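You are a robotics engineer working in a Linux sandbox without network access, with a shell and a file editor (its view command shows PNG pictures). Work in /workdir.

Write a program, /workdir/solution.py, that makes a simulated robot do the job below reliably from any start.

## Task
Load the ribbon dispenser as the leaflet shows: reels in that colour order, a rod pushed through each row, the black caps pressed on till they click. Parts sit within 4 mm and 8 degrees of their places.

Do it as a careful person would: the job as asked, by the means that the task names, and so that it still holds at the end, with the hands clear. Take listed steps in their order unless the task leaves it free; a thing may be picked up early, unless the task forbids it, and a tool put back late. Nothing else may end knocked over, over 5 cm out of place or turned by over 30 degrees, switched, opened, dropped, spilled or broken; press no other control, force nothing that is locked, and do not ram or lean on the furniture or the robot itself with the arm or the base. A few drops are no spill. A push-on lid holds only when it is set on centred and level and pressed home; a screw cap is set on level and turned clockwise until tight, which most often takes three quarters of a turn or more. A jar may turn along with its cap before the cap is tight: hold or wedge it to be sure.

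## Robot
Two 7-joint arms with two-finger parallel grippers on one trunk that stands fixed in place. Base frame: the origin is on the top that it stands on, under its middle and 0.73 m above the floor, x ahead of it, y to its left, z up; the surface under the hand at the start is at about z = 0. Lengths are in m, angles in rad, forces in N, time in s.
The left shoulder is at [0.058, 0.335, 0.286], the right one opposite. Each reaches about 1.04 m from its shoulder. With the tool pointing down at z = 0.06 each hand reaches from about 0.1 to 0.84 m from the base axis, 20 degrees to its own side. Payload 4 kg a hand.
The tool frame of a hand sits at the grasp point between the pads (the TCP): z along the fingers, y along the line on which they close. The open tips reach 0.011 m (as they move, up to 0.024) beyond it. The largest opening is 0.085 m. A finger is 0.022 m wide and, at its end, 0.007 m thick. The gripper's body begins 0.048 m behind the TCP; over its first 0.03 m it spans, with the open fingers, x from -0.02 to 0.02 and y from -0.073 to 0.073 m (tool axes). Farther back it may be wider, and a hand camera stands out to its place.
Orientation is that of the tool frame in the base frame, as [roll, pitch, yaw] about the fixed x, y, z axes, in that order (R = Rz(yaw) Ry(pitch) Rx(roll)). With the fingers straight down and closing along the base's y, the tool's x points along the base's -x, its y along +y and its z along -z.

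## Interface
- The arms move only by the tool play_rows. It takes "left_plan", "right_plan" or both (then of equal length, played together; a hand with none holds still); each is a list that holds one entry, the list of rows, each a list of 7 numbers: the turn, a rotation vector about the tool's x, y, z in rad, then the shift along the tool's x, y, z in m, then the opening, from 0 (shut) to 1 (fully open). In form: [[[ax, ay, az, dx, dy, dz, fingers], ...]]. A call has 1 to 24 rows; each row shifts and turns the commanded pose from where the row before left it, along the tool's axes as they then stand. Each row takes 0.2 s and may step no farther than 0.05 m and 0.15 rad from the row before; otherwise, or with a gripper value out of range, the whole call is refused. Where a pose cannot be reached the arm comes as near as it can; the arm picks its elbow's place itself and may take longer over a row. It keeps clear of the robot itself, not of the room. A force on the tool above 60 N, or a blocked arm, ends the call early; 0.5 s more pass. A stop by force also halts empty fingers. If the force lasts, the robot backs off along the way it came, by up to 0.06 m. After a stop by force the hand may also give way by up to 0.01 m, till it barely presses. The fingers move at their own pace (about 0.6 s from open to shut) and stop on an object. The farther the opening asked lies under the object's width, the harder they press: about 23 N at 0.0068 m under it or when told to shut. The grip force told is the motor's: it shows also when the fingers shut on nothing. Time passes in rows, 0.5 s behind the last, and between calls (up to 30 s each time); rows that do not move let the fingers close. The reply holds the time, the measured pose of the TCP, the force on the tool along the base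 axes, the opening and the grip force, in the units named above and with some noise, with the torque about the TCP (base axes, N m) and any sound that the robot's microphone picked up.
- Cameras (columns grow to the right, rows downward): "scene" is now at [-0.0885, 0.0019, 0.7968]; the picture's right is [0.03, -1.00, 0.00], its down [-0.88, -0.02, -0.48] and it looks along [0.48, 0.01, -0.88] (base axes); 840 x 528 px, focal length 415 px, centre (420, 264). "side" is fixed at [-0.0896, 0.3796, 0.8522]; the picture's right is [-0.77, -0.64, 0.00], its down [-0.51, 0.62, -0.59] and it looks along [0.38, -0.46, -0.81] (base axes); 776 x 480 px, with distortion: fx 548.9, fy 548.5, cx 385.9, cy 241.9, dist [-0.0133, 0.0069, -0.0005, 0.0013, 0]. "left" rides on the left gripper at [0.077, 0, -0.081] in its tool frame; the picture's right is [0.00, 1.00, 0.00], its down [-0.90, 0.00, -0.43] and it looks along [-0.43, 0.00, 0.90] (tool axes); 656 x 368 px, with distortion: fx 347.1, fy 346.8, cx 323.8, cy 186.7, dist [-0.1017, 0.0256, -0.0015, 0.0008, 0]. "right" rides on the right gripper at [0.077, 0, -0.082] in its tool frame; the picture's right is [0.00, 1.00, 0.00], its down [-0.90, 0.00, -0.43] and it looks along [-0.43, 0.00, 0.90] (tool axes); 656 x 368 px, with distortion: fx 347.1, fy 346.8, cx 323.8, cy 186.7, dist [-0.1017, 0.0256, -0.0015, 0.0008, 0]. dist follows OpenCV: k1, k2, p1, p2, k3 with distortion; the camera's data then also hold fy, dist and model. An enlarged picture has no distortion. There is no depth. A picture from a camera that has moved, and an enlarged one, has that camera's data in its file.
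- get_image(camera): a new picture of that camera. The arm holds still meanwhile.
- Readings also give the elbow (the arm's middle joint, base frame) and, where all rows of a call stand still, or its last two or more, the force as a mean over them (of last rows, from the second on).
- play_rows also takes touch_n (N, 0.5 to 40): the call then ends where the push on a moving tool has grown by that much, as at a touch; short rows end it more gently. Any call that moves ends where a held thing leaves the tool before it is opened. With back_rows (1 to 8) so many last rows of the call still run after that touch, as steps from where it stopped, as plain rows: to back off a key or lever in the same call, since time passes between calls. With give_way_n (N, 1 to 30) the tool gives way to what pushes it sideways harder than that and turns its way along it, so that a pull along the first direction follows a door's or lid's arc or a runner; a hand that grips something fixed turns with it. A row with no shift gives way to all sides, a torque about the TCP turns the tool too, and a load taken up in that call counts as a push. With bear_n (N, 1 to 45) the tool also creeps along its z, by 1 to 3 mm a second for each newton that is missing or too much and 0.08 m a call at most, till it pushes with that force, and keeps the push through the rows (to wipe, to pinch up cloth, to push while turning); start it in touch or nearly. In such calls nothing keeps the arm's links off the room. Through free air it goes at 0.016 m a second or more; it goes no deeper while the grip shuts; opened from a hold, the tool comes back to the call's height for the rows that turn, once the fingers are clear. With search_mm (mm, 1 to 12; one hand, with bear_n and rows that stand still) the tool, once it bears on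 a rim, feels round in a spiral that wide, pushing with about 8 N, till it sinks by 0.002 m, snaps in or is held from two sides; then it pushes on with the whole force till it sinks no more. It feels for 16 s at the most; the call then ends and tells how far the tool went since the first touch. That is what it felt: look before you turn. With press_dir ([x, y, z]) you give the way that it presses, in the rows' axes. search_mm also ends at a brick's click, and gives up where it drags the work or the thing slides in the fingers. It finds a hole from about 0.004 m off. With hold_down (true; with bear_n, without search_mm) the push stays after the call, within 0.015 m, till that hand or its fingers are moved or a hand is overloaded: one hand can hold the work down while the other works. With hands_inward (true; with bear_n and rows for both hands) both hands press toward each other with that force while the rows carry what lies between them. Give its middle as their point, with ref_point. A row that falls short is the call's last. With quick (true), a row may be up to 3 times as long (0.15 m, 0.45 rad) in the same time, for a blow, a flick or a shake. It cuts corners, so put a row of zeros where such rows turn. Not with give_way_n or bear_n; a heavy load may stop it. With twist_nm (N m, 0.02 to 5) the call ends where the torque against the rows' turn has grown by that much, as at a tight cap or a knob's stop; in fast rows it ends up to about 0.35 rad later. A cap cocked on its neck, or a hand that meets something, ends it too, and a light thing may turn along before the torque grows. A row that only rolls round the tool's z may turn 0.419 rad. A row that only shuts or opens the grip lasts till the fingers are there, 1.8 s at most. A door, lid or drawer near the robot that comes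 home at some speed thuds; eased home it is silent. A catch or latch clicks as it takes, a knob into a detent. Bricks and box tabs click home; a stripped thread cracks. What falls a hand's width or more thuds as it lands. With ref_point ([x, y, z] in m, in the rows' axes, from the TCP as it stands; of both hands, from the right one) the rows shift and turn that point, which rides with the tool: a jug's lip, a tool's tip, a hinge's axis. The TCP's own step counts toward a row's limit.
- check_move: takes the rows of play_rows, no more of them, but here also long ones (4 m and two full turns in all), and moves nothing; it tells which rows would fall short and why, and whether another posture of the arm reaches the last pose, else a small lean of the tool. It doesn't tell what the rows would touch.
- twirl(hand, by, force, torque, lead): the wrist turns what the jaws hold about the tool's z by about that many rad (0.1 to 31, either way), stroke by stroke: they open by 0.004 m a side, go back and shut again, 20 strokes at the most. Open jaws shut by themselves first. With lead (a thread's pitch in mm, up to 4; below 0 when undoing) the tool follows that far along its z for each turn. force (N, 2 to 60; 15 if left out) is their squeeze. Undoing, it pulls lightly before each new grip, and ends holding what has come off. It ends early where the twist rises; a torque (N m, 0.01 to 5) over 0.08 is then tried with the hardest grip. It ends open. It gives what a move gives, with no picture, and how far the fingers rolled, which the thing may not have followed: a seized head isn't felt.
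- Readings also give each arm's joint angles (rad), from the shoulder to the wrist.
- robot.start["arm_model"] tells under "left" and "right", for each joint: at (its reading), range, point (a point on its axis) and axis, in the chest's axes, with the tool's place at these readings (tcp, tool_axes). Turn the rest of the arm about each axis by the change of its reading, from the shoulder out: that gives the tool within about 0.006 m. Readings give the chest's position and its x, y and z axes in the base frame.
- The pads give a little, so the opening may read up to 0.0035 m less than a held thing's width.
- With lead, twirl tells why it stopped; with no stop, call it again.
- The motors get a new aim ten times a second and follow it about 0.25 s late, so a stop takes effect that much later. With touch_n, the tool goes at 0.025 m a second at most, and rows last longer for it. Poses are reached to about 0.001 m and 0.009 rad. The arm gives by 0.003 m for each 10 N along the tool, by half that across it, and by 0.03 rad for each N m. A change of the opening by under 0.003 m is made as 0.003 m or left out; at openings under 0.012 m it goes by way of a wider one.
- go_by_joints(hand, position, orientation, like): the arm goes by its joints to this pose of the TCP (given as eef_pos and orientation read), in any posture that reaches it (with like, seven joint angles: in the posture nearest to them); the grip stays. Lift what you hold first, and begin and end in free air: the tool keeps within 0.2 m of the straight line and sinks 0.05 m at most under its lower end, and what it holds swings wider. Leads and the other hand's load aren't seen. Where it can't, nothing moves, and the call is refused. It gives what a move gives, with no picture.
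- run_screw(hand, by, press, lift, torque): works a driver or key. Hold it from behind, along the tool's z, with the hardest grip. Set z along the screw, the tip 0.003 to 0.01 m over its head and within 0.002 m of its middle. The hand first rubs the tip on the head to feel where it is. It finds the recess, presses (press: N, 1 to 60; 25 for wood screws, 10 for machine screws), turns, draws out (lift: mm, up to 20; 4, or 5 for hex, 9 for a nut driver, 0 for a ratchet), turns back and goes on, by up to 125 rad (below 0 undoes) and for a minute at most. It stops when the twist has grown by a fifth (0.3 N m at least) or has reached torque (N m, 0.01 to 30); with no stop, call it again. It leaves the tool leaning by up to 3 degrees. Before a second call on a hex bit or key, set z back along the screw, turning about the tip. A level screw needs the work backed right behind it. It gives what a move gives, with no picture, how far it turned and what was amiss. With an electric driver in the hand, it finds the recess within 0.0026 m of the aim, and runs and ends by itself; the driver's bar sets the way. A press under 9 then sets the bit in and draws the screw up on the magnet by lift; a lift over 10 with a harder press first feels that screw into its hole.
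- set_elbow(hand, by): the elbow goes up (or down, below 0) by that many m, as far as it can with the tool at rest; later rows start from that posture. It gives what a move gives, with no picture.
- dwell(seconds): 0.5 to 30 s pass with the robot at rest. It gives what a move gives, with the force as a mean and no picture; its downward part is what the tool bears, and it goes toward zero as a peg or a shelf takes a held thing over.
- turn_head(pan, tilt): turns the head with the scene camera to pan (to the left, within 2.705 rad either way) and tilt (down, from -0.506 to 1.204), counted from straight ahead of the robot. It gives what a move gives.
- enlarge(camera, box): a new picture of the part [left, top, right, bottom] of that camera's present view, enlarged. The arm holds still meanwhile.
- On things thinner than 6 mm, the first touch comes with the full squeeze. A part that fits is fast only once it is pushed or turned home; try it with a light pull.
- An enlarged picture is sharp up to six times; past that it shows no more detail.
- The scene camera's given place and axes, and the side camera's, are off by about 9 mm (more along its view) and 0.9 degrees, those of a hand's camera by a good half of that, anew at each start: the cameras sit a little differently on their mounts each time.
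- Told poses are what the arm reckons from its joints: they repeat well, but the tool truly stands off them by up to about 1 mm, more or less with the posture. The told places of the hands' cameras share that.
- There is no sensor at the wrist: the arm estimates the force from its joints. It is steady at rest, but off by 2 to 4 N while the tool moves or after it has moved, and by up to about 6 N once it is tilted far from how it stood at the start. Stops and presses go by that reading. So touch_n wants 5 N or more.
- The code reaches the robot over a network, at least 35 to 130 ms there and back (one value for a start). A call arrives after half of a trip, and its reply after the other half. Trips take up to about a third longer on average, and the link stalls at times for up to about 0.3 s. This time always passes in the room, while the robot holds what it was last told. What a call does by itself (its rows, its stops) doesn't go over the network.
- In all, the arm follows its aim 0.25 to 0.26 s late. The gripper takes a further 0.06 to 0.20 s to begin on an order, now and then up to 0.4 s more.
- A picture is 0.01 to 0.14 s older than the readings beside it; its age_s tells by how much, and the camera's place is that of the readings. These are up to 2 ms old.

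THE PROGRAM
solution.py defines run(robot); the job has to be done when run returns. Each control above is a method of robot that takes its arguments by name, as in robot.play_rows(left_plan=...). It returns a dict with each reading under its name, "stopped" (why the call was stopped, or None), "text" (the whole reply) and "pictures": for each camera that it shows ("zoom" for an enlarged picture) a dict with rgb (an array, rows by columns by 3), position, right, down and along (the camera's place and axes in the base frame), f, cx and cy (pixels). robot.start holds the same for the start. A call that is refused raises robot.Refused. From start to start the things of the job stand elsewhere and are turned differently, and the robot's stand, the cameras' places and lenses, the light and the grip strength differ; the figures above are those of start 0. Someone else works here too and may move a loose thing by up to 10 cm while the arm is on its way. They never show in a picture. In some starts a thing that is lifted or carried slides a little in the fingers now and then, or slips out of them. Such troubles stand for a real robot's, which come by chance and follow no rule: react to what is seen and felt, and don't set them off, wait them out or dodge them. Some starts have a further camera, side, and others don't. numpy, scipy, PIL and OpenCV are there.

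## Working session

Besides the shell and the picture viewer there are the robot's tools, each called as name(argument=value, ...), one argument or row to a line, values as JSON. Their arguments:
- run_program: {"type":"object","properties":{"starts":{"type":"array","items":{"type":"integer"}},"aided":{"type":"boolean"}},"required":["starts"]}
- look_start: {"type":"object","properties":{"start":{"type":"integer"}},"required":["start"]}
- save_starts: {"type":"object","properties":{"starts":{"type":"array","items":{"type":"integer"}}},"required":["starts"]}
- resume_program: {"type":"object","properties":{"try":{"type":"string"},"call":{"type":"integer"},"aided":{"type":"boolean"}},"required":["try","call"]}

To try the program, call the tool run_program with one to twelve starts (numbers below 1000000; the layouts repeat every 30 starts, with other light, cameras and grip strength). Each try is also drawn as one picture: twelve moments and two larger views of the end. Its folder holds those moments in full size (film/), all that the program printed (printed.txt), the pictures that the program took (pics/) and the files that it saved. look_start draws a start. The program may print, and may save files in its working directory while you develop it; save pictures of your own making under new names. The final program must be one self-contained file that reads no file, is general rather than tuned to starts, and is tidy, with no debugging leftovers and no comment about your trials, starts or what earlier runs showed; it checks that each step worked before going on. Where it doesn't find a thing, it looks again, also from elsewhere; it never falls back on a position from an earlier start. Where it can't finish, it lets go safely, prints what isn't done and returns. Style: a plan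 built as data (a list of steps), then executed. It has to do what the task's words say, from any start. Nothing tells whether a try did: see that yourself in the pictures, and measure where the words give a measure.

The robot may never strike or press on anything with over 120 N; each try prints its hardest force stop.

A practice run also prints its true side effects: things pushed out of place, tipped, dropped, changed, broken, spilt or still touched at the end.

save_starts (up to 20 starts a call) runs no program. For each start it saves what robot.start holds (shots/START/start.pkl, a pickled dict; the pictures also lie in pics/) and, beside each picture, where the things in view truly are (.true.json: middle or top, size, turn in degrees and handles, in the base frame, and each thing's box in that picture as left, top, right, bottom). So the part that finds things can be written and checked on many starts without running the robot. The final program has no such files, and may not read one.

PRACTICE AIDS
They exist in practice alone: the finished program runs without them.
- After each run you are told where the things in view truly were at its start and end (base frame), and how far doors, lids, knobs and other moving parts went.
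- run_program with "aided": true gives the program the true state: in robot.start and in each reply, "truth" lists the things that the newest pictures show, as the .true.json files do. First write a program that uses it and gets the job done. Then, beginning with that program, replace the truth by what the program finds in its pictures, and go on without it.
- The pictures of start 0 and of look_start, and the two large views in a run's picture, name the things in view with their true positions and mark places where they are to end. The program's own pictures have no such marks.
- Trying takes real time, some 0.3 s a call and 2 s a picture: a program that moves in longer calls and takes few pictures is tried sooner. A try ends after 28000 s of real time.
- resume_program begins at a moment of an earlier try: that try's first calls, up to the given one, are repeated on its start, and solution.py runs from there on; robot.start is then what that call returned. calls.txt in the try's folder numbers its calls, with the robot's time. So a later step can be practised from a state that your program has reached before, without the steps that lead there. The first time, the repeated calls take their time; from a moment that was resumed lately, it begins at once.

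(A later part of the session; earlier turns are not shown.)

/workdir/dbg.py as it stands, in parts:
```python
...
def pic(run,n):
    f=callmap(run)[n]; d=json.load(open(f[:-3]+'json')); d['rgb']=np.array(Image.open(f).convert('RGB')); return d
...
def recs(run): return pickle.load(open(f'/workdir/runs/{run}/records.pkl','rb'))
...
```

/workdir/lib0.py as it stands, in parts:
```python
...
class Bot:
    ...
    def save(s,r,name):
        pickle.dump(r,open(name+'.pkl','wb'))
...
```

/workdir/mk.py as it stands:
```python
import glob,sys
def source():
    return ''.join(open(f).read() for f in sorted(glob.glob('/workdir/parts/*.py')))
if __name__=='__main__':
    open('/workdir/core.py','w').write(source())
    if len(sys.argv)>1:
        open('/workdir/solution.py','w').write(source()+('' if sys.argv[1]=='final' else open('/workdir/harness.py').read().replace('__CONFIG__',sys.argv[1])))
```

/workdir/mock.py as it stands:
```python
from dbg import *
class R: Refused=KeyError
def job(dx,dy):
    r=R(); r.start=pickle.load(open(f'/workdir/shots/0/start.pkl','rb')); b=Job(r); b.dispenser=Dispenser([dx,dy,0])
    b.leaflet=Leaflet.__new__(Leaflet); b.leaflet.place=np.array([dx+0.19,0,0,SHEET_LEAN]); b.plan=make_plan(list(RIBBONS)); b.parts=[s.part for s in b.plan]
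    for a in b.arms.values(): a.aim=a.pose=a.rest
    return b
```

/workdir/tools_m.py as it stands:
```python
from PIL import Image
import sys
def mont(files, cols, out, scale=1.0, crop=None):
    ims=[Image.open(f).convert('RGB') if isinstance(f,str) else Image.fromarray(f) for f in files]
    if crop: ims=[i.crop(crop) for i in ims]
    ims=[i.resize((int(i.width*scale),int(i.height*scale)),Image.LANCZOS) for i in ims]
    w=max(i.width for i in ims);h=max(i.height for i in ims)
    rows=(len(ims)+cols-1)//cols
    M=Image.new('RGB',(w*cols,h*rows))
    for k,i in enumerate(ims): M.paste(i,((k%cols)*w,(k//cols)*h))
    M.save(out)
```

View /workdir/runs/038_start311/film.png

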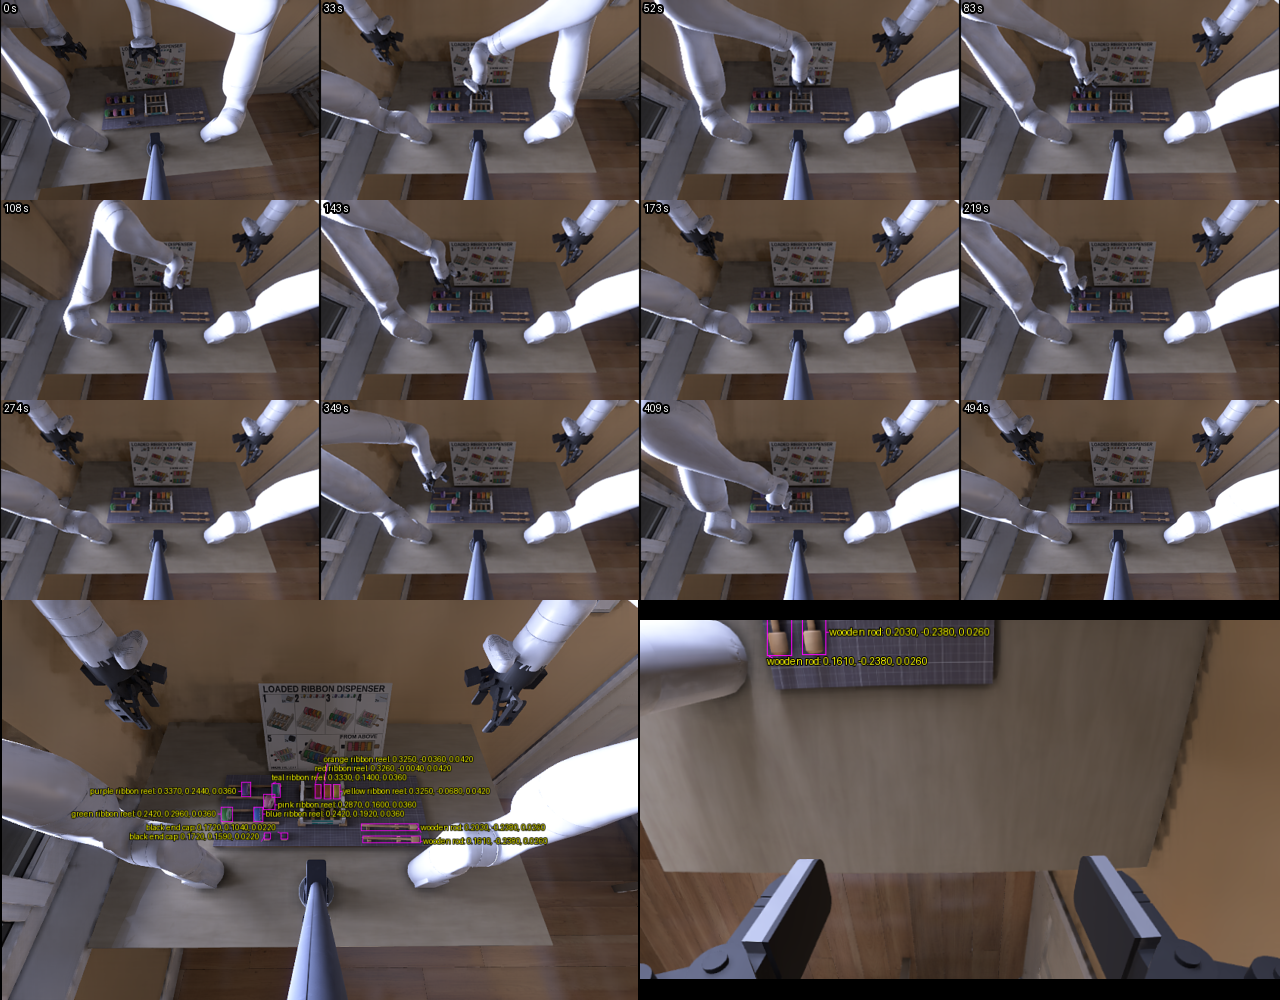

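```bash
cd /workdir && ls runs/038_start311/pics | sed -n '1,200p' | tr '\n' ' ' | cut -c1-1500; grep -n 'sightings' runs/038_start311/log.txt | head -12 | cut -c1-160; sed -n 140,148p runs/038_start311/calls.txt | cut -c1-200; cat parts/c_dispenser.py | sed -n 1,75p
```

```text
000_left.json 000_left.png 000_right.json 000_right.png 000_scene.json 000_scene.png 000_side.json 000_side.png 008_scene.json 008_scene.png 009_zoom.json 009_zoom.png 010_zoom.json 010_zoom.png 012_right.json 012_right.png 015_right.json 015_right.png 018_right.json 018_right.png 021_right.json 021_right.png 023_right.json 023_right.png 030_left.json 030_left.png 032_left.json 032_left.png 036_left.json 036_left.png 038_left.json 038_left.png 040_left.json 040_left.png 046_zoom.json 046_zoom.png 047_zoom.json 047_zoom.png 048_zoom.json 048_zoom.png 051_left.json 051_left.png 055_left.json 055_left.png 062_zoom.json 062_zoom.png 066_left.json 066_left.png 072_left.json 072_left.png 075_left.json 075_left.png 078_left.json 078_left.png 085_zoom.json 085_zoom.png 088_left.json 088_left.png 093_left.json 093_left.png 097_left.json 097_left.png 100_left.json 100_left.png 107_zoom.json 107_zoom.png 117_zoom.json 117_zoom.png 118_zoom.json 118_zoom.png 121_left.json 121_left.png 125_left.json 125_left.png 132_zoom.json 132_zoom.png 134_left.json 134_left.png 140_left.json 140_left.png 142_left.json 142_left.png 145_left.json 145_left.png 152_zoom.json 152_zoom.png 161_zoom.json 161_zoom.png 162_zoom.json 162_zoom.png 166_left.json 166_left.png 169_left.json 169_left.png 182_zoom.json 182_zoom.png 183_zoom.json 183_zoom.png 186_left.json 186_left.png 189_left.json 189_left.png 202_zoom.json 202_zoom.png 203_zoom.json 203_zoom.png 206_left.json 206_left.png 209_left.json 209_left.png
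6:   sightings [38, 39] yellow reel 0.57[342 197  28]
7:   sightings [38, 39] orange reel 0.55[245 143  28]
8:   sightings [38, 39] red reel 0.68[341 300  28]
9:   sightings [38, 39] pink reel 0.58[245 247  28]
10:   sightings [38, 39] purple reel 0.60[340 253  28]
11:   sightings [38, 39] blue reel 0.62[245 196  28]
12:   sightings [38, 39] teal reel 0.57[341 143  28] 0.34[214 -31  28] 0.30[215  -1  28]
13:   sightings [38, 39] green reel 0.68[244 299  28]
14:   sightings [38, 39] wood rod 0.62[ 161 -233   28] 0.58[ 203 -237   28] 0.34[ 162 -187   28] 0.31[200 -95  28]
140 247.9 s play_rows
141 249.7 s play_rows
142 249.8 s get_image
143 257.4 s play_rows
144 258.2 s play_rows
145 260.2 s play_rows
146 261.0 s play_rows
147 262.3 s play_rows
148 263.5 s play_rows
# ---------------------------------------------------------------- the dispenser

BOARD_Z, WALL_Z, AXLE_Z = 0.012, 0.060, 0.042
ROW_X, PITCH, WALL_IN, WALL_OUT = 0.040, 0.0318, 0.063, 0.073
WALLS = [box((-0.07, 0.07), (s * WALL_IN, s * WALL_OUT), (BOARD_Z, WALL_Z)) for s in (1, -1)]
RAILS = [box((s * a, s * b), (-WALL_IN, WALL_IN), (BOARD_Z, 0.0284))
         for s in (1, -1) for a, b in ((0.0102, 0.0187), (0.062, 0.0706))]
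DIVIDERS = [box((s * 0.0187, s * 0.0615), (k * PITCH - 0.0053, k * PITCH + 0.0053), (BOARD_Z, 0.0336))
            for s in (1, -1) for k in (-1, 0, 1)]
SOLIDS = np.array(WALLS + RAILS + DIVIDERS)
BOARD = box((-0.145, 0.125), (-0.35, 0.35), (-1, BOARD_Z))
# The board holds reels, caps, rods and the dispenser between pairs of wooden rails.
# Each line has the pairs' middles in x, the rails' distances from those, their spans in y and their top.
CRADLES = [box((x + s * near, x + s * far), span, (BOARD_Z, top)) for middles, (near, far), spans, top in (
    ((-0.0435, 0.0515), (0.019, 0.027), [(0.143, 0.333)], 0.0215),
    ((-0.113,), (0.0075, 0.0115), [(0.115, 0.133), (0.169, 0.187)], 0.0155),
    ((-0.0825, -0.124), (0.0045, 0.0085), [(-0.156, -0.146), (-0.25, -0.24)], 0.027),
    ((0,), (0.053, 0.079), [(0.055, 0.082), (-0.082, -0.055)], 0.022))
    for x, s, span in product(middles, (1, -1), spans)]
ON_BOARD = np.array([*SOLIDS, *CRADLES])
HAND_MOUNT, HEAD_MOUNT = (0.004, 0.008), (0.006, 0.01)  # how far a camera may be shifted and turned
EDGE_SPAN = 0.0025  # neighbouring edges lie farther apart than twice this


def top_edges(boxes, along_x, along_y):
    """Points on the upper edges of boxes, each with its edge's direction, clockwise from above."""
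    return [(np.where(way, low + t * (high - low), [*corner[:2], high[2]]), sense * way)
            for low, high in boxes for way, count, senses in ((X, along_x, (-1, 1)), (Y, along_y, (1, -1)))
            for corner, sense in zip((low, high), senses) for t in (np.arange(count) + 1) / (count + 1)]


EDGE_POINTS, EDGE_WAYS = map(np.array, zip(*top_edges(WALLS, 18, 3), *top_edges(RAILS, 0, 14),
                                           *top_edges(DIVIDERS, 5, 0)))


class Dispenser:
    """Where the dispenser stands, as x, y and yaw."""

    def __init__(self, place):
        self.place = np.array(place, float)

    @property
    def axes(self):
        return turn(self.place[2] * Z)

    def at(self, local):
        return np.asarray(local) @ self.axes.T + flat(self.place)

    def local(self, points):
        return (points - flat(self.place)) @ self.axes

    @property
    def way(self):
        """The direction in which the rods go in."""
        return self.axes[:, 1]

    def distance(self, points):
        return box_distance(self.local(points), np.array([*ON_BOARD, BOARD]))

    def free_round(self, points):
        """How far the points keep from the dispenser and the cradles, and to one side of the board's edges."""
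        local = self.local(points)
        beyond = box_distance(local - 0.5 * Z, BOARD[None])
        return min(box_distance(local, ON_BOARD).min(), max(beyond.min(), -beyond.max()))

    def hides(self, points):
        """Which of the points lie on the axle of a row, past its first wall."""
        x, y, z = np.moveaxis(self.local(points), -1, 0)
        return (np.hypot(abs(x) - ROW_X, z - AXLE_Z) < 0.006) & (y > -WALL_OUT + 0.003) & (y < WALL_OUT + 0.025)

    def edges_in(self, view, span):
        """The model's edge points that the view should show, with the edges found near them."""
        points = self.at(EDGE_POINTS)
        uv = view.project(points)
        normal = unit(view.project(self.at(EDGE_POINTS + 1e-4 * EDGE_WAYS)) - uv)[:, ::-1] * [1, -1]
```

```bash
cd /workdir && python3 -c "
import cv2,numpy as np
d='runs/038_start311/pics/'
im=[cv2.imread(d+f) for f in ('166_left.png','169_left.png')]
cv2.imwrite('v.png',np.hstack(im))"; cat dbg.py; cat mkres.py
```

```text
from core import *
from tools_m import mont
def draw(part,view,size=260,like=False,pad=1.5):
    o=Outline(part.kind,part.colour,view,part.centre); uv,n,m,sh,bo=o.trace(np.r_[part.centre,part.axis][None])
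    c=view.project(part.centre); r=part.kind.reach*view.scale(part.centre)*(pad if part.kind.name!='rod' else 1.1); k=size/2/r
    M=np.array([[k,0,size/2-k*c[0]],[0,k,size/2-k*c[1]]])
    src=np.dstack([norm(o.image[...,:2])*400]*2+[o.image[...,2]*255]) if like else 255*(view.rgb/255)**.75
    im=np.ascontiguousarray(np.clip(cv2.warpAffine(np.float32(src),M,(size,size),flags=cv2.INTER_CUBIC),0,255).astype(np.uint8))
    for p,s,b in zip(uv[0],sh[0],bo[0]):
        if s: cv2.circle(im,tuple(int(x*16) for x in M@[*p,1]),16,(0,255,0) if b else (255,255,0),-1,cv2.LINE_AA,4)
    return im
import json,pickle,glob
from PIL import Image
from functools import lru_cache
@lru_cache(None)
def callmap(run):
    L=[l.split() for l in open(f'/workdir/runs/{run}/calls.txt') if l.strip()[:1].isdigit()]
    F=sorted((f for f in glob.glob(f'/workdir/runs/{run}/pics/*.png') if not f.split('/')[-1].startswith('000_')),key=lambda f:int(f.split('/')[-1].split('_')[0]))
    N=[int(l[0]) for l in L if l[3] in('get_image','enlarge')]; assert len(F)>=len(N)-1,(len(F),len(N))
    return dict(zip(N,F))
def pic(run,n):
    f=callmap(run)[n]; d=json.load(open(f[:-3]+'json')); d['rgb']=np.array(Image.open(f).convert('RGB')); return d
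KINDS=dict(reel=REEL,rod=ROD,cap=CAP)
def recs(run): return pickle.load(open(f'/workdir/runs/{run}/records.pkl','rb'))
def views_of(run,r): return [View(pic(run,n[0]),Camera(n[1],m,g)) for n,m,g in r['views']]
def seen_of(r): return Part(KINDS[r['kind']],r['colour'],*r['seen'])
np.set_printoptions(precision=1,suppress=True,linewidth=200)
# solution.py = harness version + a run() that picks the job up in mid-try:  mkres.py RUN 'setup code'
import sys,os; from dbg import *
run,setup=sys.argv[1:3]; R_=recs(run); cams={}
for r in R_:
    for n,m,g in r['views']: cams.setdefault('scene' if n[1]=='zoom' and r['kind']!='cap' else n[1],(m.tolist(),np.array(g).tolist()))
os.system("python3 mk.py '{}'")
s=open('solution.py').read().replace('_run = run\n','''def _run(robot):
    job=Job(robot); cams=%r
    for k,c in dict(scene=job.scene,left=job.arms['left'].camera,right=job.arms['right'].camera).items():
        if k in cams: c.mount,c.grey=map(np.array,cams[k])
    job.dispenser=Dispenser(%r); job.turn_head(0,1.1); job.leaflet=Leaflet(job.overview)
    plan=job.plan=make_plan('yellow orange red pink purple blue teal green'.split()); job.parts=[s.part for s in plan]; L,R=job.arms.values()
%s
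'''%(cams,R_[-1]['place'].tolist(),''.join('    '+l+'\n' for l in setup.split('\n'))))
open('solution.py','w').write(s)
```

View /workdir/v.png

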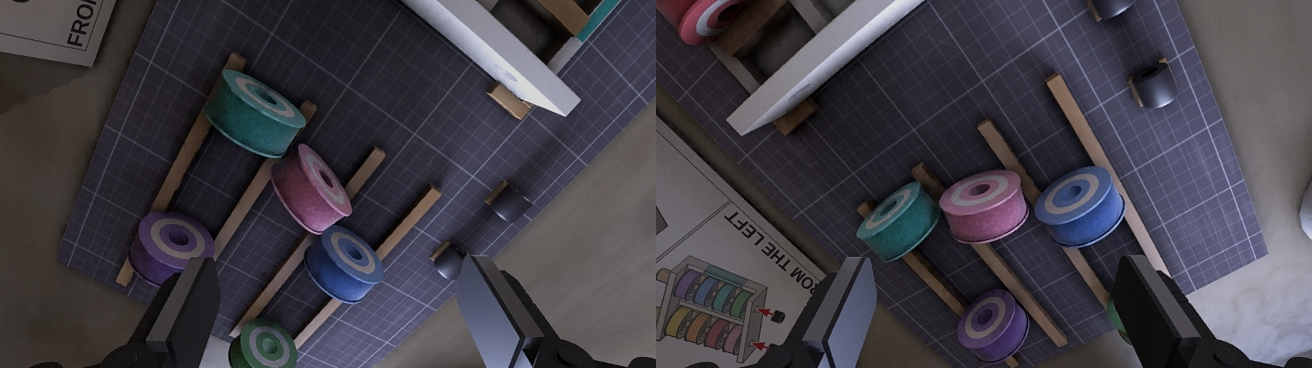

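```bash
cd /workdir && grep -v shows_done runs/038_start250/log.txt | grep -v '   fit' | awk '/STEP black cap of the far row try 1/{p=1} p' | grep -v squeeze | cut -c1-190 | head -70; echo; grep -v shows_done runs/038_start96/log.txt | grep -v '   fit' | awk '/STEP wood rod of the near row try 1/{p=1} p' | cut -c1-190 | head -16
```

```text
STEP black cap of the far row try 1 call 318 t 518.4 real 357 cpu 68
   sightings [319, 320] black cap 0.56[217  61  28] 0.53[217   6  28] 0.46[ 323 -208   28] 0.39[ 204 -280   28]
   sightings [319, 320] black cap 0.55[218  61  28] 0.54[217   6  28] 0.46[ 323 -208   28] 0.36[ 204 -277   28]
   inspect [324, 328] black cap score 0.43 at [218.8  69.7  19.8] axis [0.01, -1.0, 0.04] err [ 1.8 -6.3 -2.2] true yaw 16.0 tilt 90
   feel left 331 calls 1 True [ 0.1  0.1 -0.2] F [-1.8  1.3  1.6] w 33.7
   DROP black far
   TROUBLE call 338 the black cap slipped out of the fingers goal [319.   19.9 109.8] off [-0.4  0.2  0. ] joints [0.92, 0.43, 0.0, 2.07, 0.11, 0.52, 0.68] [] F [-2.8  1.8 -0.2]
PRINT black cap of the far row: the black cap slipped out of the fingers
STEP black cap of the far row try 2 call 344 t 561.8 real 392 cpu 81
   inspect [348, 352] black cap score 0.30 at [326.8  46.7  19.1] axis [-0.08, 0.88, 0.46] err [-2.2 -9.3 -2.9] true yaw -18.0 tilt 90
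   sightings [353] black cap 0.60[224   4  28] 0.52[324  40  28] 0.38[396 -99  28] 0.36[280  33  28]
   inspect [356, 360] black cap score 0.62 at [221.4   5.8  20.3] axis [-0.0, -1.0, 0.04] err [-0.6  1.8 -1.7] true yaw 0.0 tilt 90
   feel left 363 calls 1 True [-0.4 -0.6  0.3] F [-2.   1.8  1. ] w 34.3
   feel right 369 calls 1 True [-0.4 -0.   0. ] F [ 1.  -2.1  1.9] w 0.0
   feel right 370 calls 1 True [ 0.3 -5.9  0.3] F [ 0.5 -1.3  0. ] w 0.0
   check_hold [372] black cap score 0.56 at [374.6 -17.   43.1] axis [-0.01, -1.0, 0.0] err [-0.4  1.  -0.9] true yaw -6.0 tilt 88
   feel left 374 calls 1 True [ 0.2  1.5 -0.4] F [-0.9  5.3 -1.2] w 20.1
   feel left 378 calls 1 True [-0.7  0.1  0.1] F [-1.   1.2 -0.4] w 0.0
   feel left 379 calls 1 True [-0.6  1.5 -0.3] F [-2.4  3.   0.1] w 0.0
   call 384 heard snap stopped None
STEP black cap of the near row try 1 call 394 t 642.5 real 462 cpu 85
   sightings [395, 396] black cap 0.52[323  36  28] 0.43[ 323 -208   28] 0.40[383 -36  28] 0.37[ 204 -279   28]
   sightings [395, 396] black cap 0.52[323  37  28] 0.42[ 323 -208   28] 0.40[383 -36  28] 0.39[264 -73  28]
   inspect [400, 404] black cap score 0.52 at [328.5  58.2  20.9] axis [-0.33, -0.94, 0.03] err [-0.5  1.2 -1.1] true yaw -18.0 tilt 90
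   feel left 407 calls 3 False [1.1 0.1 3.5] F [-1.6  2.5  1.1] w 34.0
PRINT black cap of the near row: something is in the way to the black cap
STEP black cap of the near row try 2 call 415 t 675.9 real 494 cpu 99
   inspect [419, 423] black cap score 0.51 at [328.3  57.9  20.8] axis [-0.32, -0.95, 0.03] err [-0.7  0.9 -1.2] true yaw -18.0 tilt 90
   feel left 426 calls 3 False [ 1.1 -0.5  3.7] F [-2.2  2.6  0.7] w 34.3
PRINT black cap of the near row: something is in the way to the black cap
STEP black cap of the near row try 3 call 434 t 708.5 real 519 cpu 106
   inspect [438, 442] black cap score 0.51 at [328.4  57.8  21. ] axis [-0.3, -0.95, 0.04] err [-0.6  0.8 -1. ] true yaw -18.0 tilt 90
   feel left 445 calls 3 False [0.9 0.2 3.8] F [-2.9  1.5  2.4] w 34.0
PRINT black cap of the near row: something is in the way to the black cap
STEP black cap of the near row try 4 call 453 t 742.9 real 544 cpu 113
   inspect [457, 461] black cap score 0.52 at [328.4  58.1  20.6] axis [-0.32, -0.95, 0.03] err [-0.6  1.1 -1.4] true yaw -18.0 tilt 90
   sightings [462] black cap 0.48[331  35  28] 0.39[377  61  28] 0.35[419  60  28] 0.34[420  34  28]
   inspect [465, 469] black cap score 0.55 at [328.5  58.1  20.9] axis [-0.32, -0.95, 0.04] err [-0.5  1.1 -1.1] true yaw -18.0 tilt 90
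   feel left 472 calls 3 False [ 2.2 -0.5  3.8] F [-2.4  2.2  1.5] w 34.3
PRINT black cap of the near row: something is in the way to the black cap
STEP black cap of the near row try 5 call 480 t 786.9 real 582 cpu 123
   inspect [484, 488] black cap score 0.51 at [328.4  58.   20.9] axis [-0.3, -0.95, 0.04] err [-0.6  1.  -1.1] true yaw -18.0 tilt 90
   sightings [489] black cap 0.48[331  35  28] 0.38[376  61  28] 0.36[376  86  28] 0.35[377  34  28]
   inspect [492, 496] black cap score 0.31 at [326.5  44.8  18.9] axis [0.94, 0.05, -0.34] err [ -2.5 -12.2  -3.1] true yaw -18.0 tilt 90
   sightings [500, 501] black cap 0.50[322  36  28] 0.41[ 323 -210   28] 0.40[383 -36  28] 0.40[264 -73  28]
   sightings [500, 501] black cap 0.49[322  36  28] 0.41[ 323 -209   28] 0.40[383 -36  28] 0.39[264 -73  28]
   inspect [505, 509] black cap score 0.45 at [328.2  57.2  21.2] axis [-0.33, -0.93, 0.14] err [-0.8  0.2 -0.8] true yaw -18.0 tilt 90
   inspect [516, 521] black cap score 0.30 at [ 314.1 -201.6   46.3] axis [-0.04, -0.99, 0.1] err [ -60.9 -165.6    5.3] true yaw 0.0 tilt 90
   inspect [528, 533] black cap score 0.56 at [374.9 -34.5  40.1] axis [-0.01, -1.0, 0.02] err [-0.1  1.5 -0.9] true yaw 0.0 tilt 90
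   sightings [534, 535, 536, 537, 538, 539] black cap 0.50[322  37  28] 0.49[482  -6  28] 0.44[ 324 -208   28] 0.41[383 -36  28]
   inspect [543, 547] black cap score 0.52 at [328.4  57.9  20.9] axis [-0.33, -0.94, 0.03] err [-0.6  0.9 -1.1] true yaw -18.0 tilt 90
   inspect [550, 554] black cap score 0.31 at [509.4 -15.1  16.1] axis [0.03, -0.94, -0.35] err [134.4  20.9 -24.9] true yaw 0.0 tilt 90
   ELBOW call 563 right [ 225.8 -372.2  670. ] [ 192.2 -315.9  685.1]
   inspect [561, 567] black cap score 0.32 at [ 314.5 -201.7   45.3] axis [-0.04, -0.99, 0.11] err [ -60.5 -165.7    4.3] true yaw 0.0 tilt 90
   sightings [573] black cap 0.47[323  41  28] 0.39[339 -71  28] 0.36[383 -38  28] 0.35[287 -54  28]
   inspect [576, 580] black cap score 0.43 at [328.2  57.3  20.5] axis [-0.32, -0.95, -0.04] err [-0.8  0.3 -1.5] true yaw -18.0 tilt 90
   inspect [583, 587] black cap score 0.30 at [334.8 -85.3  28.1] axis [-0.01, 0.99, 0.12] err [-40.2 -49.3 -12.9] true yaw 0.0 tilt 90
   inspect [591, 596] black cap score 0.56 at [374.9 -34.7  40.1] axis [0.01, -1.0, 0.01] err [-0.1  1.3 -0.9] true yaw 0.0 tilt 90
   sightings [599] black cap 0.46[366 -37  28] 0.42[338  38  28] 0.38[430  47  28] 0.36[301 -71  28]
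   inspect [603, 608] black cap score 0.56 at [375.1 -36.   40. ] axis [-0.0, -1.0, 0.02] err [ 0.1  0.  -1. ] true yaw 0.0 tilt 90
   inspect [612, 616] black cap score 0.30 at [327.   44.   17.1] axis [-0.01, 0.95, 0.3] err [ -2.  -13.   -4.9] true yaw -18.0 tilt 90
   inspect [619, 623] black cap score 0.26 at [421.6  46.7  11.5] axis [-0.99, -0.0, -0.12] err [ 92.6 -10.3 -10.5] true yaw -18.0 tilt 90
   sightings [626] black cap 0.39[ 287 -108   28] 0.38[262 -76  28] 0.36[ 287 -142   28] 0.36[ 247 -283   28]
   inspect [629, 633] black cap score 0.38 at [ 294.7 -102.6   23.9] axis [-0.11, -0.96, -0.25] err [-80.3 -66.6 -17.1] true yaw 0.0 tilt 90
   inspect [636, 640] black cap score 0.32 at [295.5 -69.4  37.5] axis [-0.01, 1.0, -0.02] err [-79.5 -33.4  -3.5] true yaw 0.0 tilt 90
   inspect [643, 647] black cap score 0.38 at [ 295.8 -132.6   21.7] axis [-0.15, -0.95, -0.26] err [-79.2 -96.6 -19.3] true yaw 0.0 tilt 90
   sightings [649] black cap 0.34[ 393 -201   28] 0.31[ 266 -280   28]
   inspect [656, 661] black cap score 0.30 at [ 396.7 -182.    18.9] axis [-0.94, 0.01, 0.33] err [  21.7 -146.   -22.1] true yaw 0.0 tilt 90
   ELBOW call 665 right [ 184.9 -407.1  680.1] [ 160. -340.  694.]
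   inspect [668, 672] black cap score 0.29 at [ 255.  -255.1    8.5] axis [-0.0, 0.96, -0.27] err [-120.  -219.1  -32.5] true yaw 0.0 tilt 90

STEP wood rod of the near row try 1 call 297 t 462.2 real 308 cpu 59
   sightings [300, 301] wood rod 0.36[353 121  28] 0.35[213  98  28] 0.35[259 115  28] 0.34[305 115  28]
   sightings [300, 301] wood rod 0.36[353 116  28] 0.35[305 118  28] 0.35[256 118  28] 0.34[211 117  28]
   inspect [304, 307] wood rod score 0.36 at [358.2 119.8  16.3] axis [0.01, 1.0, 0.01] err [ 33.2 244.8 -24.7] true yaw -180.0 tilt 90
   inspect [309, 312] wood rod score 0.38 at [312.3 121.3  17. ] axis [0.02, -1.0, 0.01] err [-12.7 246.3 -24. ] true yaw -180.0 tilt 90
   inspect [314, 317] wood rod score 0.37 at [262.8 120.6  12.9] axis [0.01, -1.0, 0.09] err [-62.2 245.6 -28.1] true yaw -180.0 tilt 90
   sightings [318, 319, 320, 321, 322, 323] wood rod 0.39[307 116  28] 0.37[353 114  28] 0.37[256 116  28] 0.37[210 119  28]
   inspect [325, 328] wood rod score 0.37 at [312.9 117.8  15.9] axis [0.0, 1.0, 0.04] err [-12.1 242.8 -25.1] true yaw -180.0 tilt 90
   inspect [330, 333] wood rod score 0.35 at [358.2 119.9  16.4] axis [0.01, 1.0, 0.01] err [ 33.2 244.9 -24.6] true yaw -180.0 tilt 90
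   inspect [335, 338] wood rod score 0.35 at [263.6 119.4  16.5] axis [-0.0, 1.0, 0.02] err [-61.4 244.4 -24.5] true yaw -180.0 tilt 90
   sightings [340] wood rod 0.40[353 111  28] 0.32[353  53  28]
   inspect [342, 345] wood rod score 0.36 at [358.3 118.4  15.7] axis [0.01, 1.0, 0.02] err [ 33.3 243.4 -25.3] true yaw -180.0 tilt 90
   inspect [347, 350] wood rod score 0.27 at [358.7  42.8  16.7] axis [-0.03, -0.99, 0.16] err [ 33.7 167.8 -24.3] true yaw -180.0 tilt 90
   sightings [352] wood rod
   sightings [355] wood rod 0.37[257 122  28] 0.35[213  41  28] 0.33[211 122  28] 0.31[212 155  28]
   inspect [357, 360] wood rod score 0.37 at [262.7 120.7  12.6] axis [0.01, -1.0, 0.09] err [-62.3 245.7 -28.4] true yaw -180.0 tilt 90
```

```bash
cd /workdir && grep -v shows_done runs/038_start96/log.txt | grep -v '   fit' | awk '/STEP wood rod of the far row try 1/{p=1} p' | cut -c1-190 | grep -v -E 'wood rod score 0.[23]' | head -40;  grep 'sightings.*wood' runs/038_start96/log.txt | head -3; python3 - <<'E'
from dbg import *
a=pic('038_start96',301)['rgb']; b=pic('038_start250',404)['rgb']; c=pic('038_start250',400)['rgb']
R=recs('038_start96'); n=[r for r in R if r['who']=='inspect'][-1]['views'][0][0][0]; d=pic('038_start96',n)['rgb']
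ims=[cv2.resize(x,(640,380)) for x in (a,d,b,c)]
Image.fromarray(np.vstack([np.hstack(ims[:2]),np.hstack(ims[2:])])).save('v.png')
E
```

```text
STEP wood rod of the far row try 1 call 274 t 418.5 real 276 cpu 56
   inspect [276, 279] wood rod score 0.63 at [ 203.2 -337.2   24.6] axis [0.01, 1.0, 0.06] err [ 0.2  0.8 -1.4] true yaw -170.0 tilt 87
   feel right 282 calls 1 True [-0.4  0.2 -0.1] F [ 1.   0.8 -0.8] w 19.5
   feel right 290 calls 1 True [-0.2  0.5  0.5] F [ 0.9 -2.1 -2.8] w 7.6
   feel right 294 calls 1 True [-0.6  0.5  0. ] F [ 1.1 -0.5 -1.8] w 0.0
   feel right 295 calls 1 True [-0.4 -3.4  0. ] F [ 1.8 -2.8 -1.1] w 0.0
STEP wood rod of the near row try 1 call 297 t 462.2 real 308 cpu 59
   sightings [300, 301] wood rod 0.36[353 121  28] 0.35[213  98  28] 0.35[259 115  28] 0.34[305 115  28]
   sightings [300, 301] wood rod 0.36[353 116  28] 0.35[305 118  28] 0.35[256 118  28] 0.34[211 117  28]
   sightings [318, 319, 320, 321, 322, 323] wood rod 0.39[307 116  28] 0.37[353 114  28] 0.37[256 116  28] 0.37[210 119  28]
   sightings [340] wood rod 0.40[353 111  28] 0.32[353  53  28]
   sightings [352] wood rod
   sightings [355] wood rod 0.37[257 122  28] 0.35[213  41  28] 0.33[211 122  28] 0.31[212 155  28]
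   sightings [372] wood rod
   sightings [375] wood rod 0.66[ 163 -343   28] 0.39[ 161 -293   28] 0.30[ 159 -240   28]
   inspect [377, 380] wood rod score 0.62 at [ 160.1 -338.1   23.3] axis [0.01, 1.0, 0.05] err [-0.9 -0.1 -2.7] true yaw -170.0 tilt 87
   feel right 384 calls 1 True [ 0.4 -0.   0.1] F [-0.3  0.3  1. ] w 19.5
   DROP wood near
   TROUBLE call 391 the wood rod slipped out of the fingers goal [ 193.6 -315.8  109.8] off [ 0.   0.4 -0.4] joints [0.36, 0.53, 0.42, 2.28, -0.19, 1.02, 1.68] [] F [-0.7 -0.6  0.5]
PRINT wood rod of the near row: the wood rod slipped out of the fingers
STEP wood rod of the near row try 2 call 396 t 642.7 real 442 cpu 112
   inspect [398, 401] wood rod score 0.64 at [ 180.3 -321.9   17.6] axis [0.02, 1.0, -0.04] err [ 0.3  0.1 -1.4] true yaw 171.0 tilt 92
PRINT wood rod of the near row: the fingers can't get at the wood rod
STEP wood rod of the near row try 3 call 406 t 663.2 real 457 cpu 119
   inspect [408, 411] wood rod score 0.63 at [ 180.8 -321.8   19.1] axis [0.03, 1.0, -0.03] err [0.8 0.2 0.1] true yaw 171.0 tilt 92
   feel right 415 calls 3 False [ 5.6 -1.9 15.6] F [1.9 0.7 0.2] w 20.4
PRINT wood rod of the near row: something is in the way to the wood rod
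STEP wood rod of the near row try 4 call 422 t 691.8 real 476 cpu 126
   inspect [424, 427] wood rod score 0.63 at [ 180.7 -321.6   18.4] axis [0.02, 1.0, -0.03] err [ 0.7  0.4 -0.6] true yaw 171.0 tilt 92
PRINT wood rod of the near row: the fingers can't get at the wood rod
STEP wood rod of the near row try 5 call 432 t 712.1 real 490 cpu 133
   inspect [434, 437] wood rod score 0.62 at [ 180.7 -321.8   18.1] axis [0.02, 1.0, -0.03] err [ 0.7  0.2 -0.9] true yaw 171.0 tilt 92
PRINT wood rod of the near row: the fingers can't get at the wood rod
STEP wood rod of the near row try 6 call 442 t 731.7 real 504 cpu 140
   inspect [444, 447] wood rod score 0.64 at [ 179.4 -323.1   15.3] axis [0.02, 1.0, -0.04] err [-0.6 -1.1 -3.7] true yaw 171.0 tilt 92
   sightings [448] wood rod 0.46[ 186 -324   28] 0.30[ 188 -295   28]
   inspect [450, 453] wood rod score 0.66 at [ 180.2 -321.9   17.4] axis [0.02, 1.0, -0.04] err [ 0.2  0.1 -1.6] true yaw 171.0 tilt 92
PRINT wood rod of the near row: the fingers can't get at the wood rod
STEP wood rod of the near row try 7 call 457 t 759.3 real 526 cpu 149
   inspect [459, 462] wood rod score 0.65 at [ 180.2 -322.2   17. ] axis [0.02, 1.0, -0.04] err [ 0.2 -0.2 -2. ] true yaw 171.0 tilt 92
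   sightings [41, 42] wood rod 0.63[ 202 -339   28] 0.32[ 160 -292   28] 0.30[ 203 -287   28]
   sightings [300, 301] wood rod 0.36[353 121  28] 0.35[213  98  28] 0.35[259 115  28] 0.34[305 115  28]
   sightings [300, 301] wood rod 0.36[353 116  28] 0.35[305 118  28] 0.35[256 118  28] 0.34[211 117  28]
```

View /workdir/v.png

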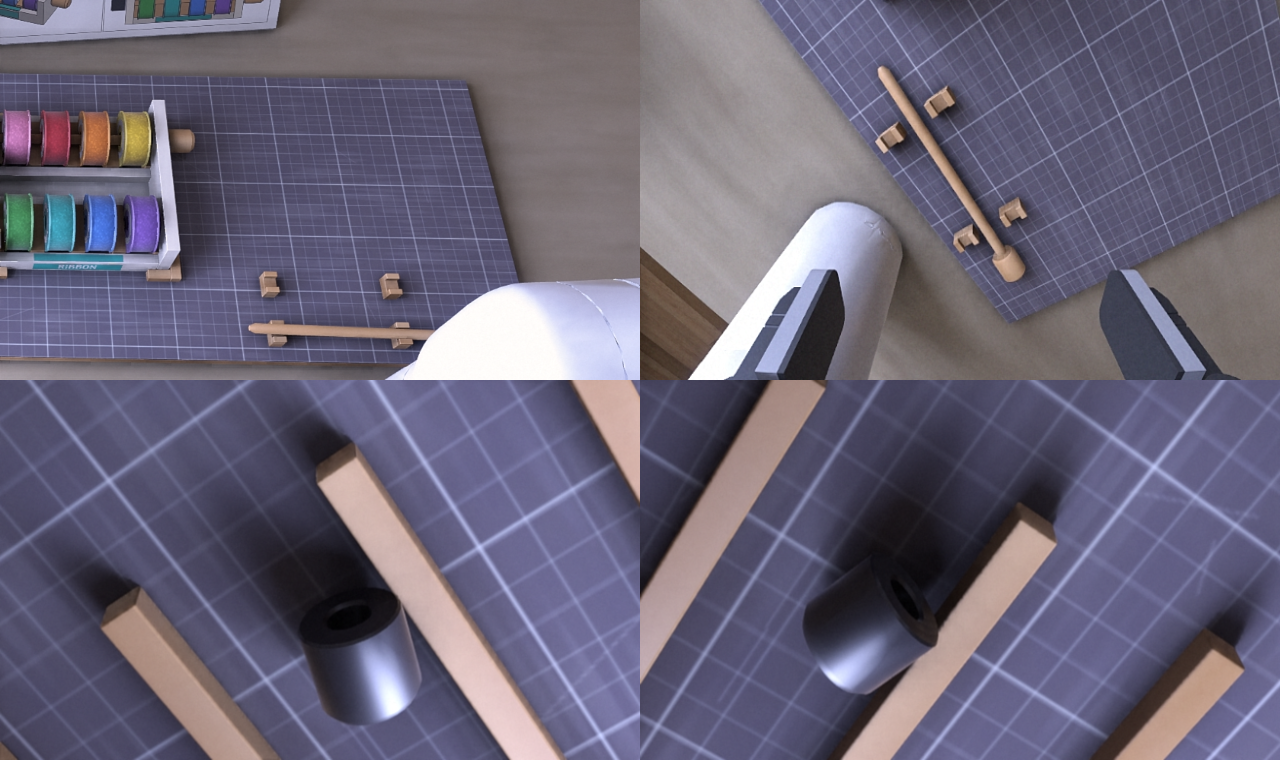

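```bash
cd /workdir && sed -n 108,211p parts/d_parts.py; grep -n 'kind\.width\|kind\.opening' parts/*.py harness.py t21.py | cut -c1-60; cat t21.py
```

```text
        colour = (coloured * bound) @ self.bodies / (bound @ self.bodies + 0.1 * self.girth)
        by_body = 1.3 * (1 - self.colour_weight) * edges + self.colour_weight * colour
        return (by_body.mean(1) + by_body.min(1)) / 2


def round_of(count):
    return (np.arange(count) + 0.5) * 2 * np.pi / count


def with_unit_axes(states):
    return np.column_stack([states[:, :3], unit(states[:, 3:])])


def lying(states):
    """The poses, kept to the heights at which a part can lie."""
    return np.column_stack([states[:, :2], np.clip(states[:, 2], 0.008, 0.07), unit(states[:, 3:])])


@dataclass(eq=False)
class Part:
    """One reel, rod or cap, and where it was last seen."""
    kind: Kind
    colour: str
    centre: np.ndarray = None
    axis: np.ndarray = None
    score: float = 0.0

    def __str__(self):
        return f"{self.colour} {self.kind.name}"

    def at(self, along):
        return self.centre + along * self.axis

    def distance(self, points):
        along = (points - self.centre) @ self.axis
        across = norm(points - self.centre - along[..., None] * self.axis)
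        outs = [np.stack([across - radius, np.maximum(start - along, along - end)], -1)
                for radius, start, end, _ in self.kind.bodies]
        return np.min([norm(np.maximum(out, 0)) + np.minimum(out.max(-1), 0) for out in outs], 0)

    def points(self):
        """Points all over its surface."""
        local = [(along, radius * np.cos(angle), radius * np.sin(angle))
                 for radius, start, end, count in self.kind.bodies
                 for along in np.linspace(start, end, count) for angle in round_of(12)]
        return self.centre + np.array(local) @ frame(self.axis, RANDOM.normal(size=3)).T

    def match(self, views, states, tidy=with_unit_axes, levels=EXACT, hider=None):
        """The part as these views show it, sought from those poses."""
        outlines = [Outline(self.kind, self.colour, view, states[:, :3].mean(0), hider) for view in views]
        seen = self.best_match(outlines, states, tidy, levels)
        if self.kind is CAP and sum(seen.bore_evidence(view) for view in views) < 0:
            seen.axis = -seen.axis
        return seen

    def best_match(self, outlines, states, tidy, levels):
        state, score = climb(lambda states, coarseness: np.mean([o.score(states, coarseness) for o in outlines], 0),
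                             tidy(states), np.repeat([1, 1.3 / self.kind.reach], 3), levels, tidy)
        return Part(self.kind, self.colour, state[:3], state[3:], score)

    def bore_evidence(self, view):
        """Above zero where the view shows a cap's dark bore on its axis' end, or a blank face on the other."""
        facing = unit(view.eye - self.centre) @ self.axis
        face, across = self.at(np.copysign(CAP_END, facing)), frame(self.axis, view.eye - self.centre)[:, 1:]
        ring = np.array([heading(angle)[:2] for angle in round_of(16)]) @ across.T
        bore, rim = (np.median(sample(view.rgb.mean(2), view.project(face + radius * ring))) + 3
                     for radius in (0.002, 0.0072))
        return facing * abs(facing) * np.clip(np.log(rim / bore) - 0.2, -0.25, 0.25)

    def has_its_colour(self, views):
        """Whether, in these views, no other ribbon's colour suits a reel better than its own."""
        points = self.centre + 0.8 * (self.points() - self.centre)

        def share(colour):
            return sum(sample(view.likeness(colour, self.centre), view.project(points)).sum() for view in views)

        return self.kind is not REEL or max(RIBBONS, key=share) == self.colour

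    def sightings(self, view, odds, hider):
        """Matches at the likeliest spots of one view, weighed by the odds that it lies there."""
        outline, found = Outline(self.kind, self.colour, view, view.on_level(view.size / 2, LYING_Z), hider), []
        size, likeness = self.kind.bodies[-1][0] * outline.scale / 2, np.maximum(outline.image[..., 2], 0)
        spots = [(value * odds(spot, view) ** 3, *spot)
                 for value, row, column in peaks(blur(likeness, size) - blur(likeness, 3 * size), 50, int(3 * size))
                 for spot in [view.on_level(np.array([column, row]), LYING_Z)] if value > 0.08]
        for value, *spot in sorted(spots, reverse=True)[:self.kind.spots]:
            if value > 0:
                states = poses_near(np.array(spot), 0.008, count=2500)
                if self.kind is ROD:
                    states[:, 3:] = unit(flat(states[:, 3:])) + 0.04 * Z
                    states[:, :3] -= (ROD_NECK + ROD_END) / 2 * states[:, 3:]
                seen = self.best_match([outline], states, lying, ROUGH)
                centre = view.on_level(view.project(seen.centre), LYING_Z)
                found.append(replace(seen, centre=centre, score=seen.score * odds(centre, view)))
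        return found


def poses_near(centre, spread, axis=None, wobble=0.0, count=3000):
    """Random poses round a place, turned any way unless an axis is given."""
    axes = RANDOM.normal(size=(count, 3))
    return np.column_stack([centre + spread * RANDOM.normal(size=(count, 3)),
                            axes if axis is None else axis + wobble * axes])


parts/f_arm.py:223:        if abs(self.width - part.kind.wid
parts/f_arm.py:224:            self.grip(min(WIDEST, max(par
parts/f_arm.py:245:        self.grip(self.let_be().kind.widt
parts/h_job.py:56:        if abs(hold.axis[2]) < 0.4 and arm
parts/h_job.py:87:                           for back, openi
parts/h_job.py:102:        self.travel(arm, pose.back(0.055)
parts/h_job.py:169:            if arm.reaches(pose) and self
harness.py:90:        SPY.play_rows(**{arm.side + '_plan': [
t21.py:18:          if arm.reaches(p) and b.room(arm,p,s.par
from mock import *
import time
for dx,dy in ((.285,-.02),(.335,.08),(.285,-.12),(.335,-.12)):
  b=job(dx,dy); D=b.dispenser
  for k,p in enumerate(b.parts[:8]): p.centre=D.at([(-.043,.052)[k%2],.16+.052*(k//2),.036]); p.axis=-Y
  for p,x in zip(b.parts[8:10],(-.082,-.124)): p.centre=D.at([x,-.218,.027]); p.axis=unit(Y-.02*Z)
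  for p,y in zip(b.parts[10:],(.124,.179)): p.centre=D.at([-.113,y,.022]); p.axis=unit(-Y+.04*Z)
  b.stands=[replace(p) for p in b.parts]
  for s in b.plan:
    arm=b.hand_for(s.part.kind,s.part.centre); t=time.time(); pose=b.best_grasp(arm,s); t=time.time()-t
    nv=len(b.viewpoints(arm,s.part.points(),.16+1.1*s.part.kind.reach))
    arm.pose=arm.aim=pose; arm.part=s.part; arm.note_hold(s.part); ok=b.bringing(s,arm.hold) is not None
    line=[dx,dy,str(s),'%.1fs'%t,'tilt %.2f'%pose.tilt,arm.hold.centre*1000,arm.hold.axis.round(2).tolist(),ok,nv]
    if s in (b.plan[0],b.plan[7],b.plan[8],b.plan[10],b.plan[11]):
      for ax in ([arm.hold.axis]+([unit(X+Z)] if s.part.kind is not ROD else [])):
        arm.hold.axis=ax; t=time.time()
        for c,p in sorted(b.resting_poses(arm),key=lambda o:o[0]):
          if arm.reaches(p) and b.room(arm,p,s.part.kind.opening)>-.001: h=arm.held(p); line+=['| lay',D.local(h.centre)[:2]*1000,h.axis,'%.2f %.1fs'%(p.tilt,time.time()-t)]; break
        else: line+=['| none']
    arm.part=None; b.note_done(s); v=b.viewpoints(arm,s.part.points(),.16+1.1*s.part.kind.reach)
    if len(line)>9 or not ok or nv<2 or len(v)<2: print(*line,len(v))
```

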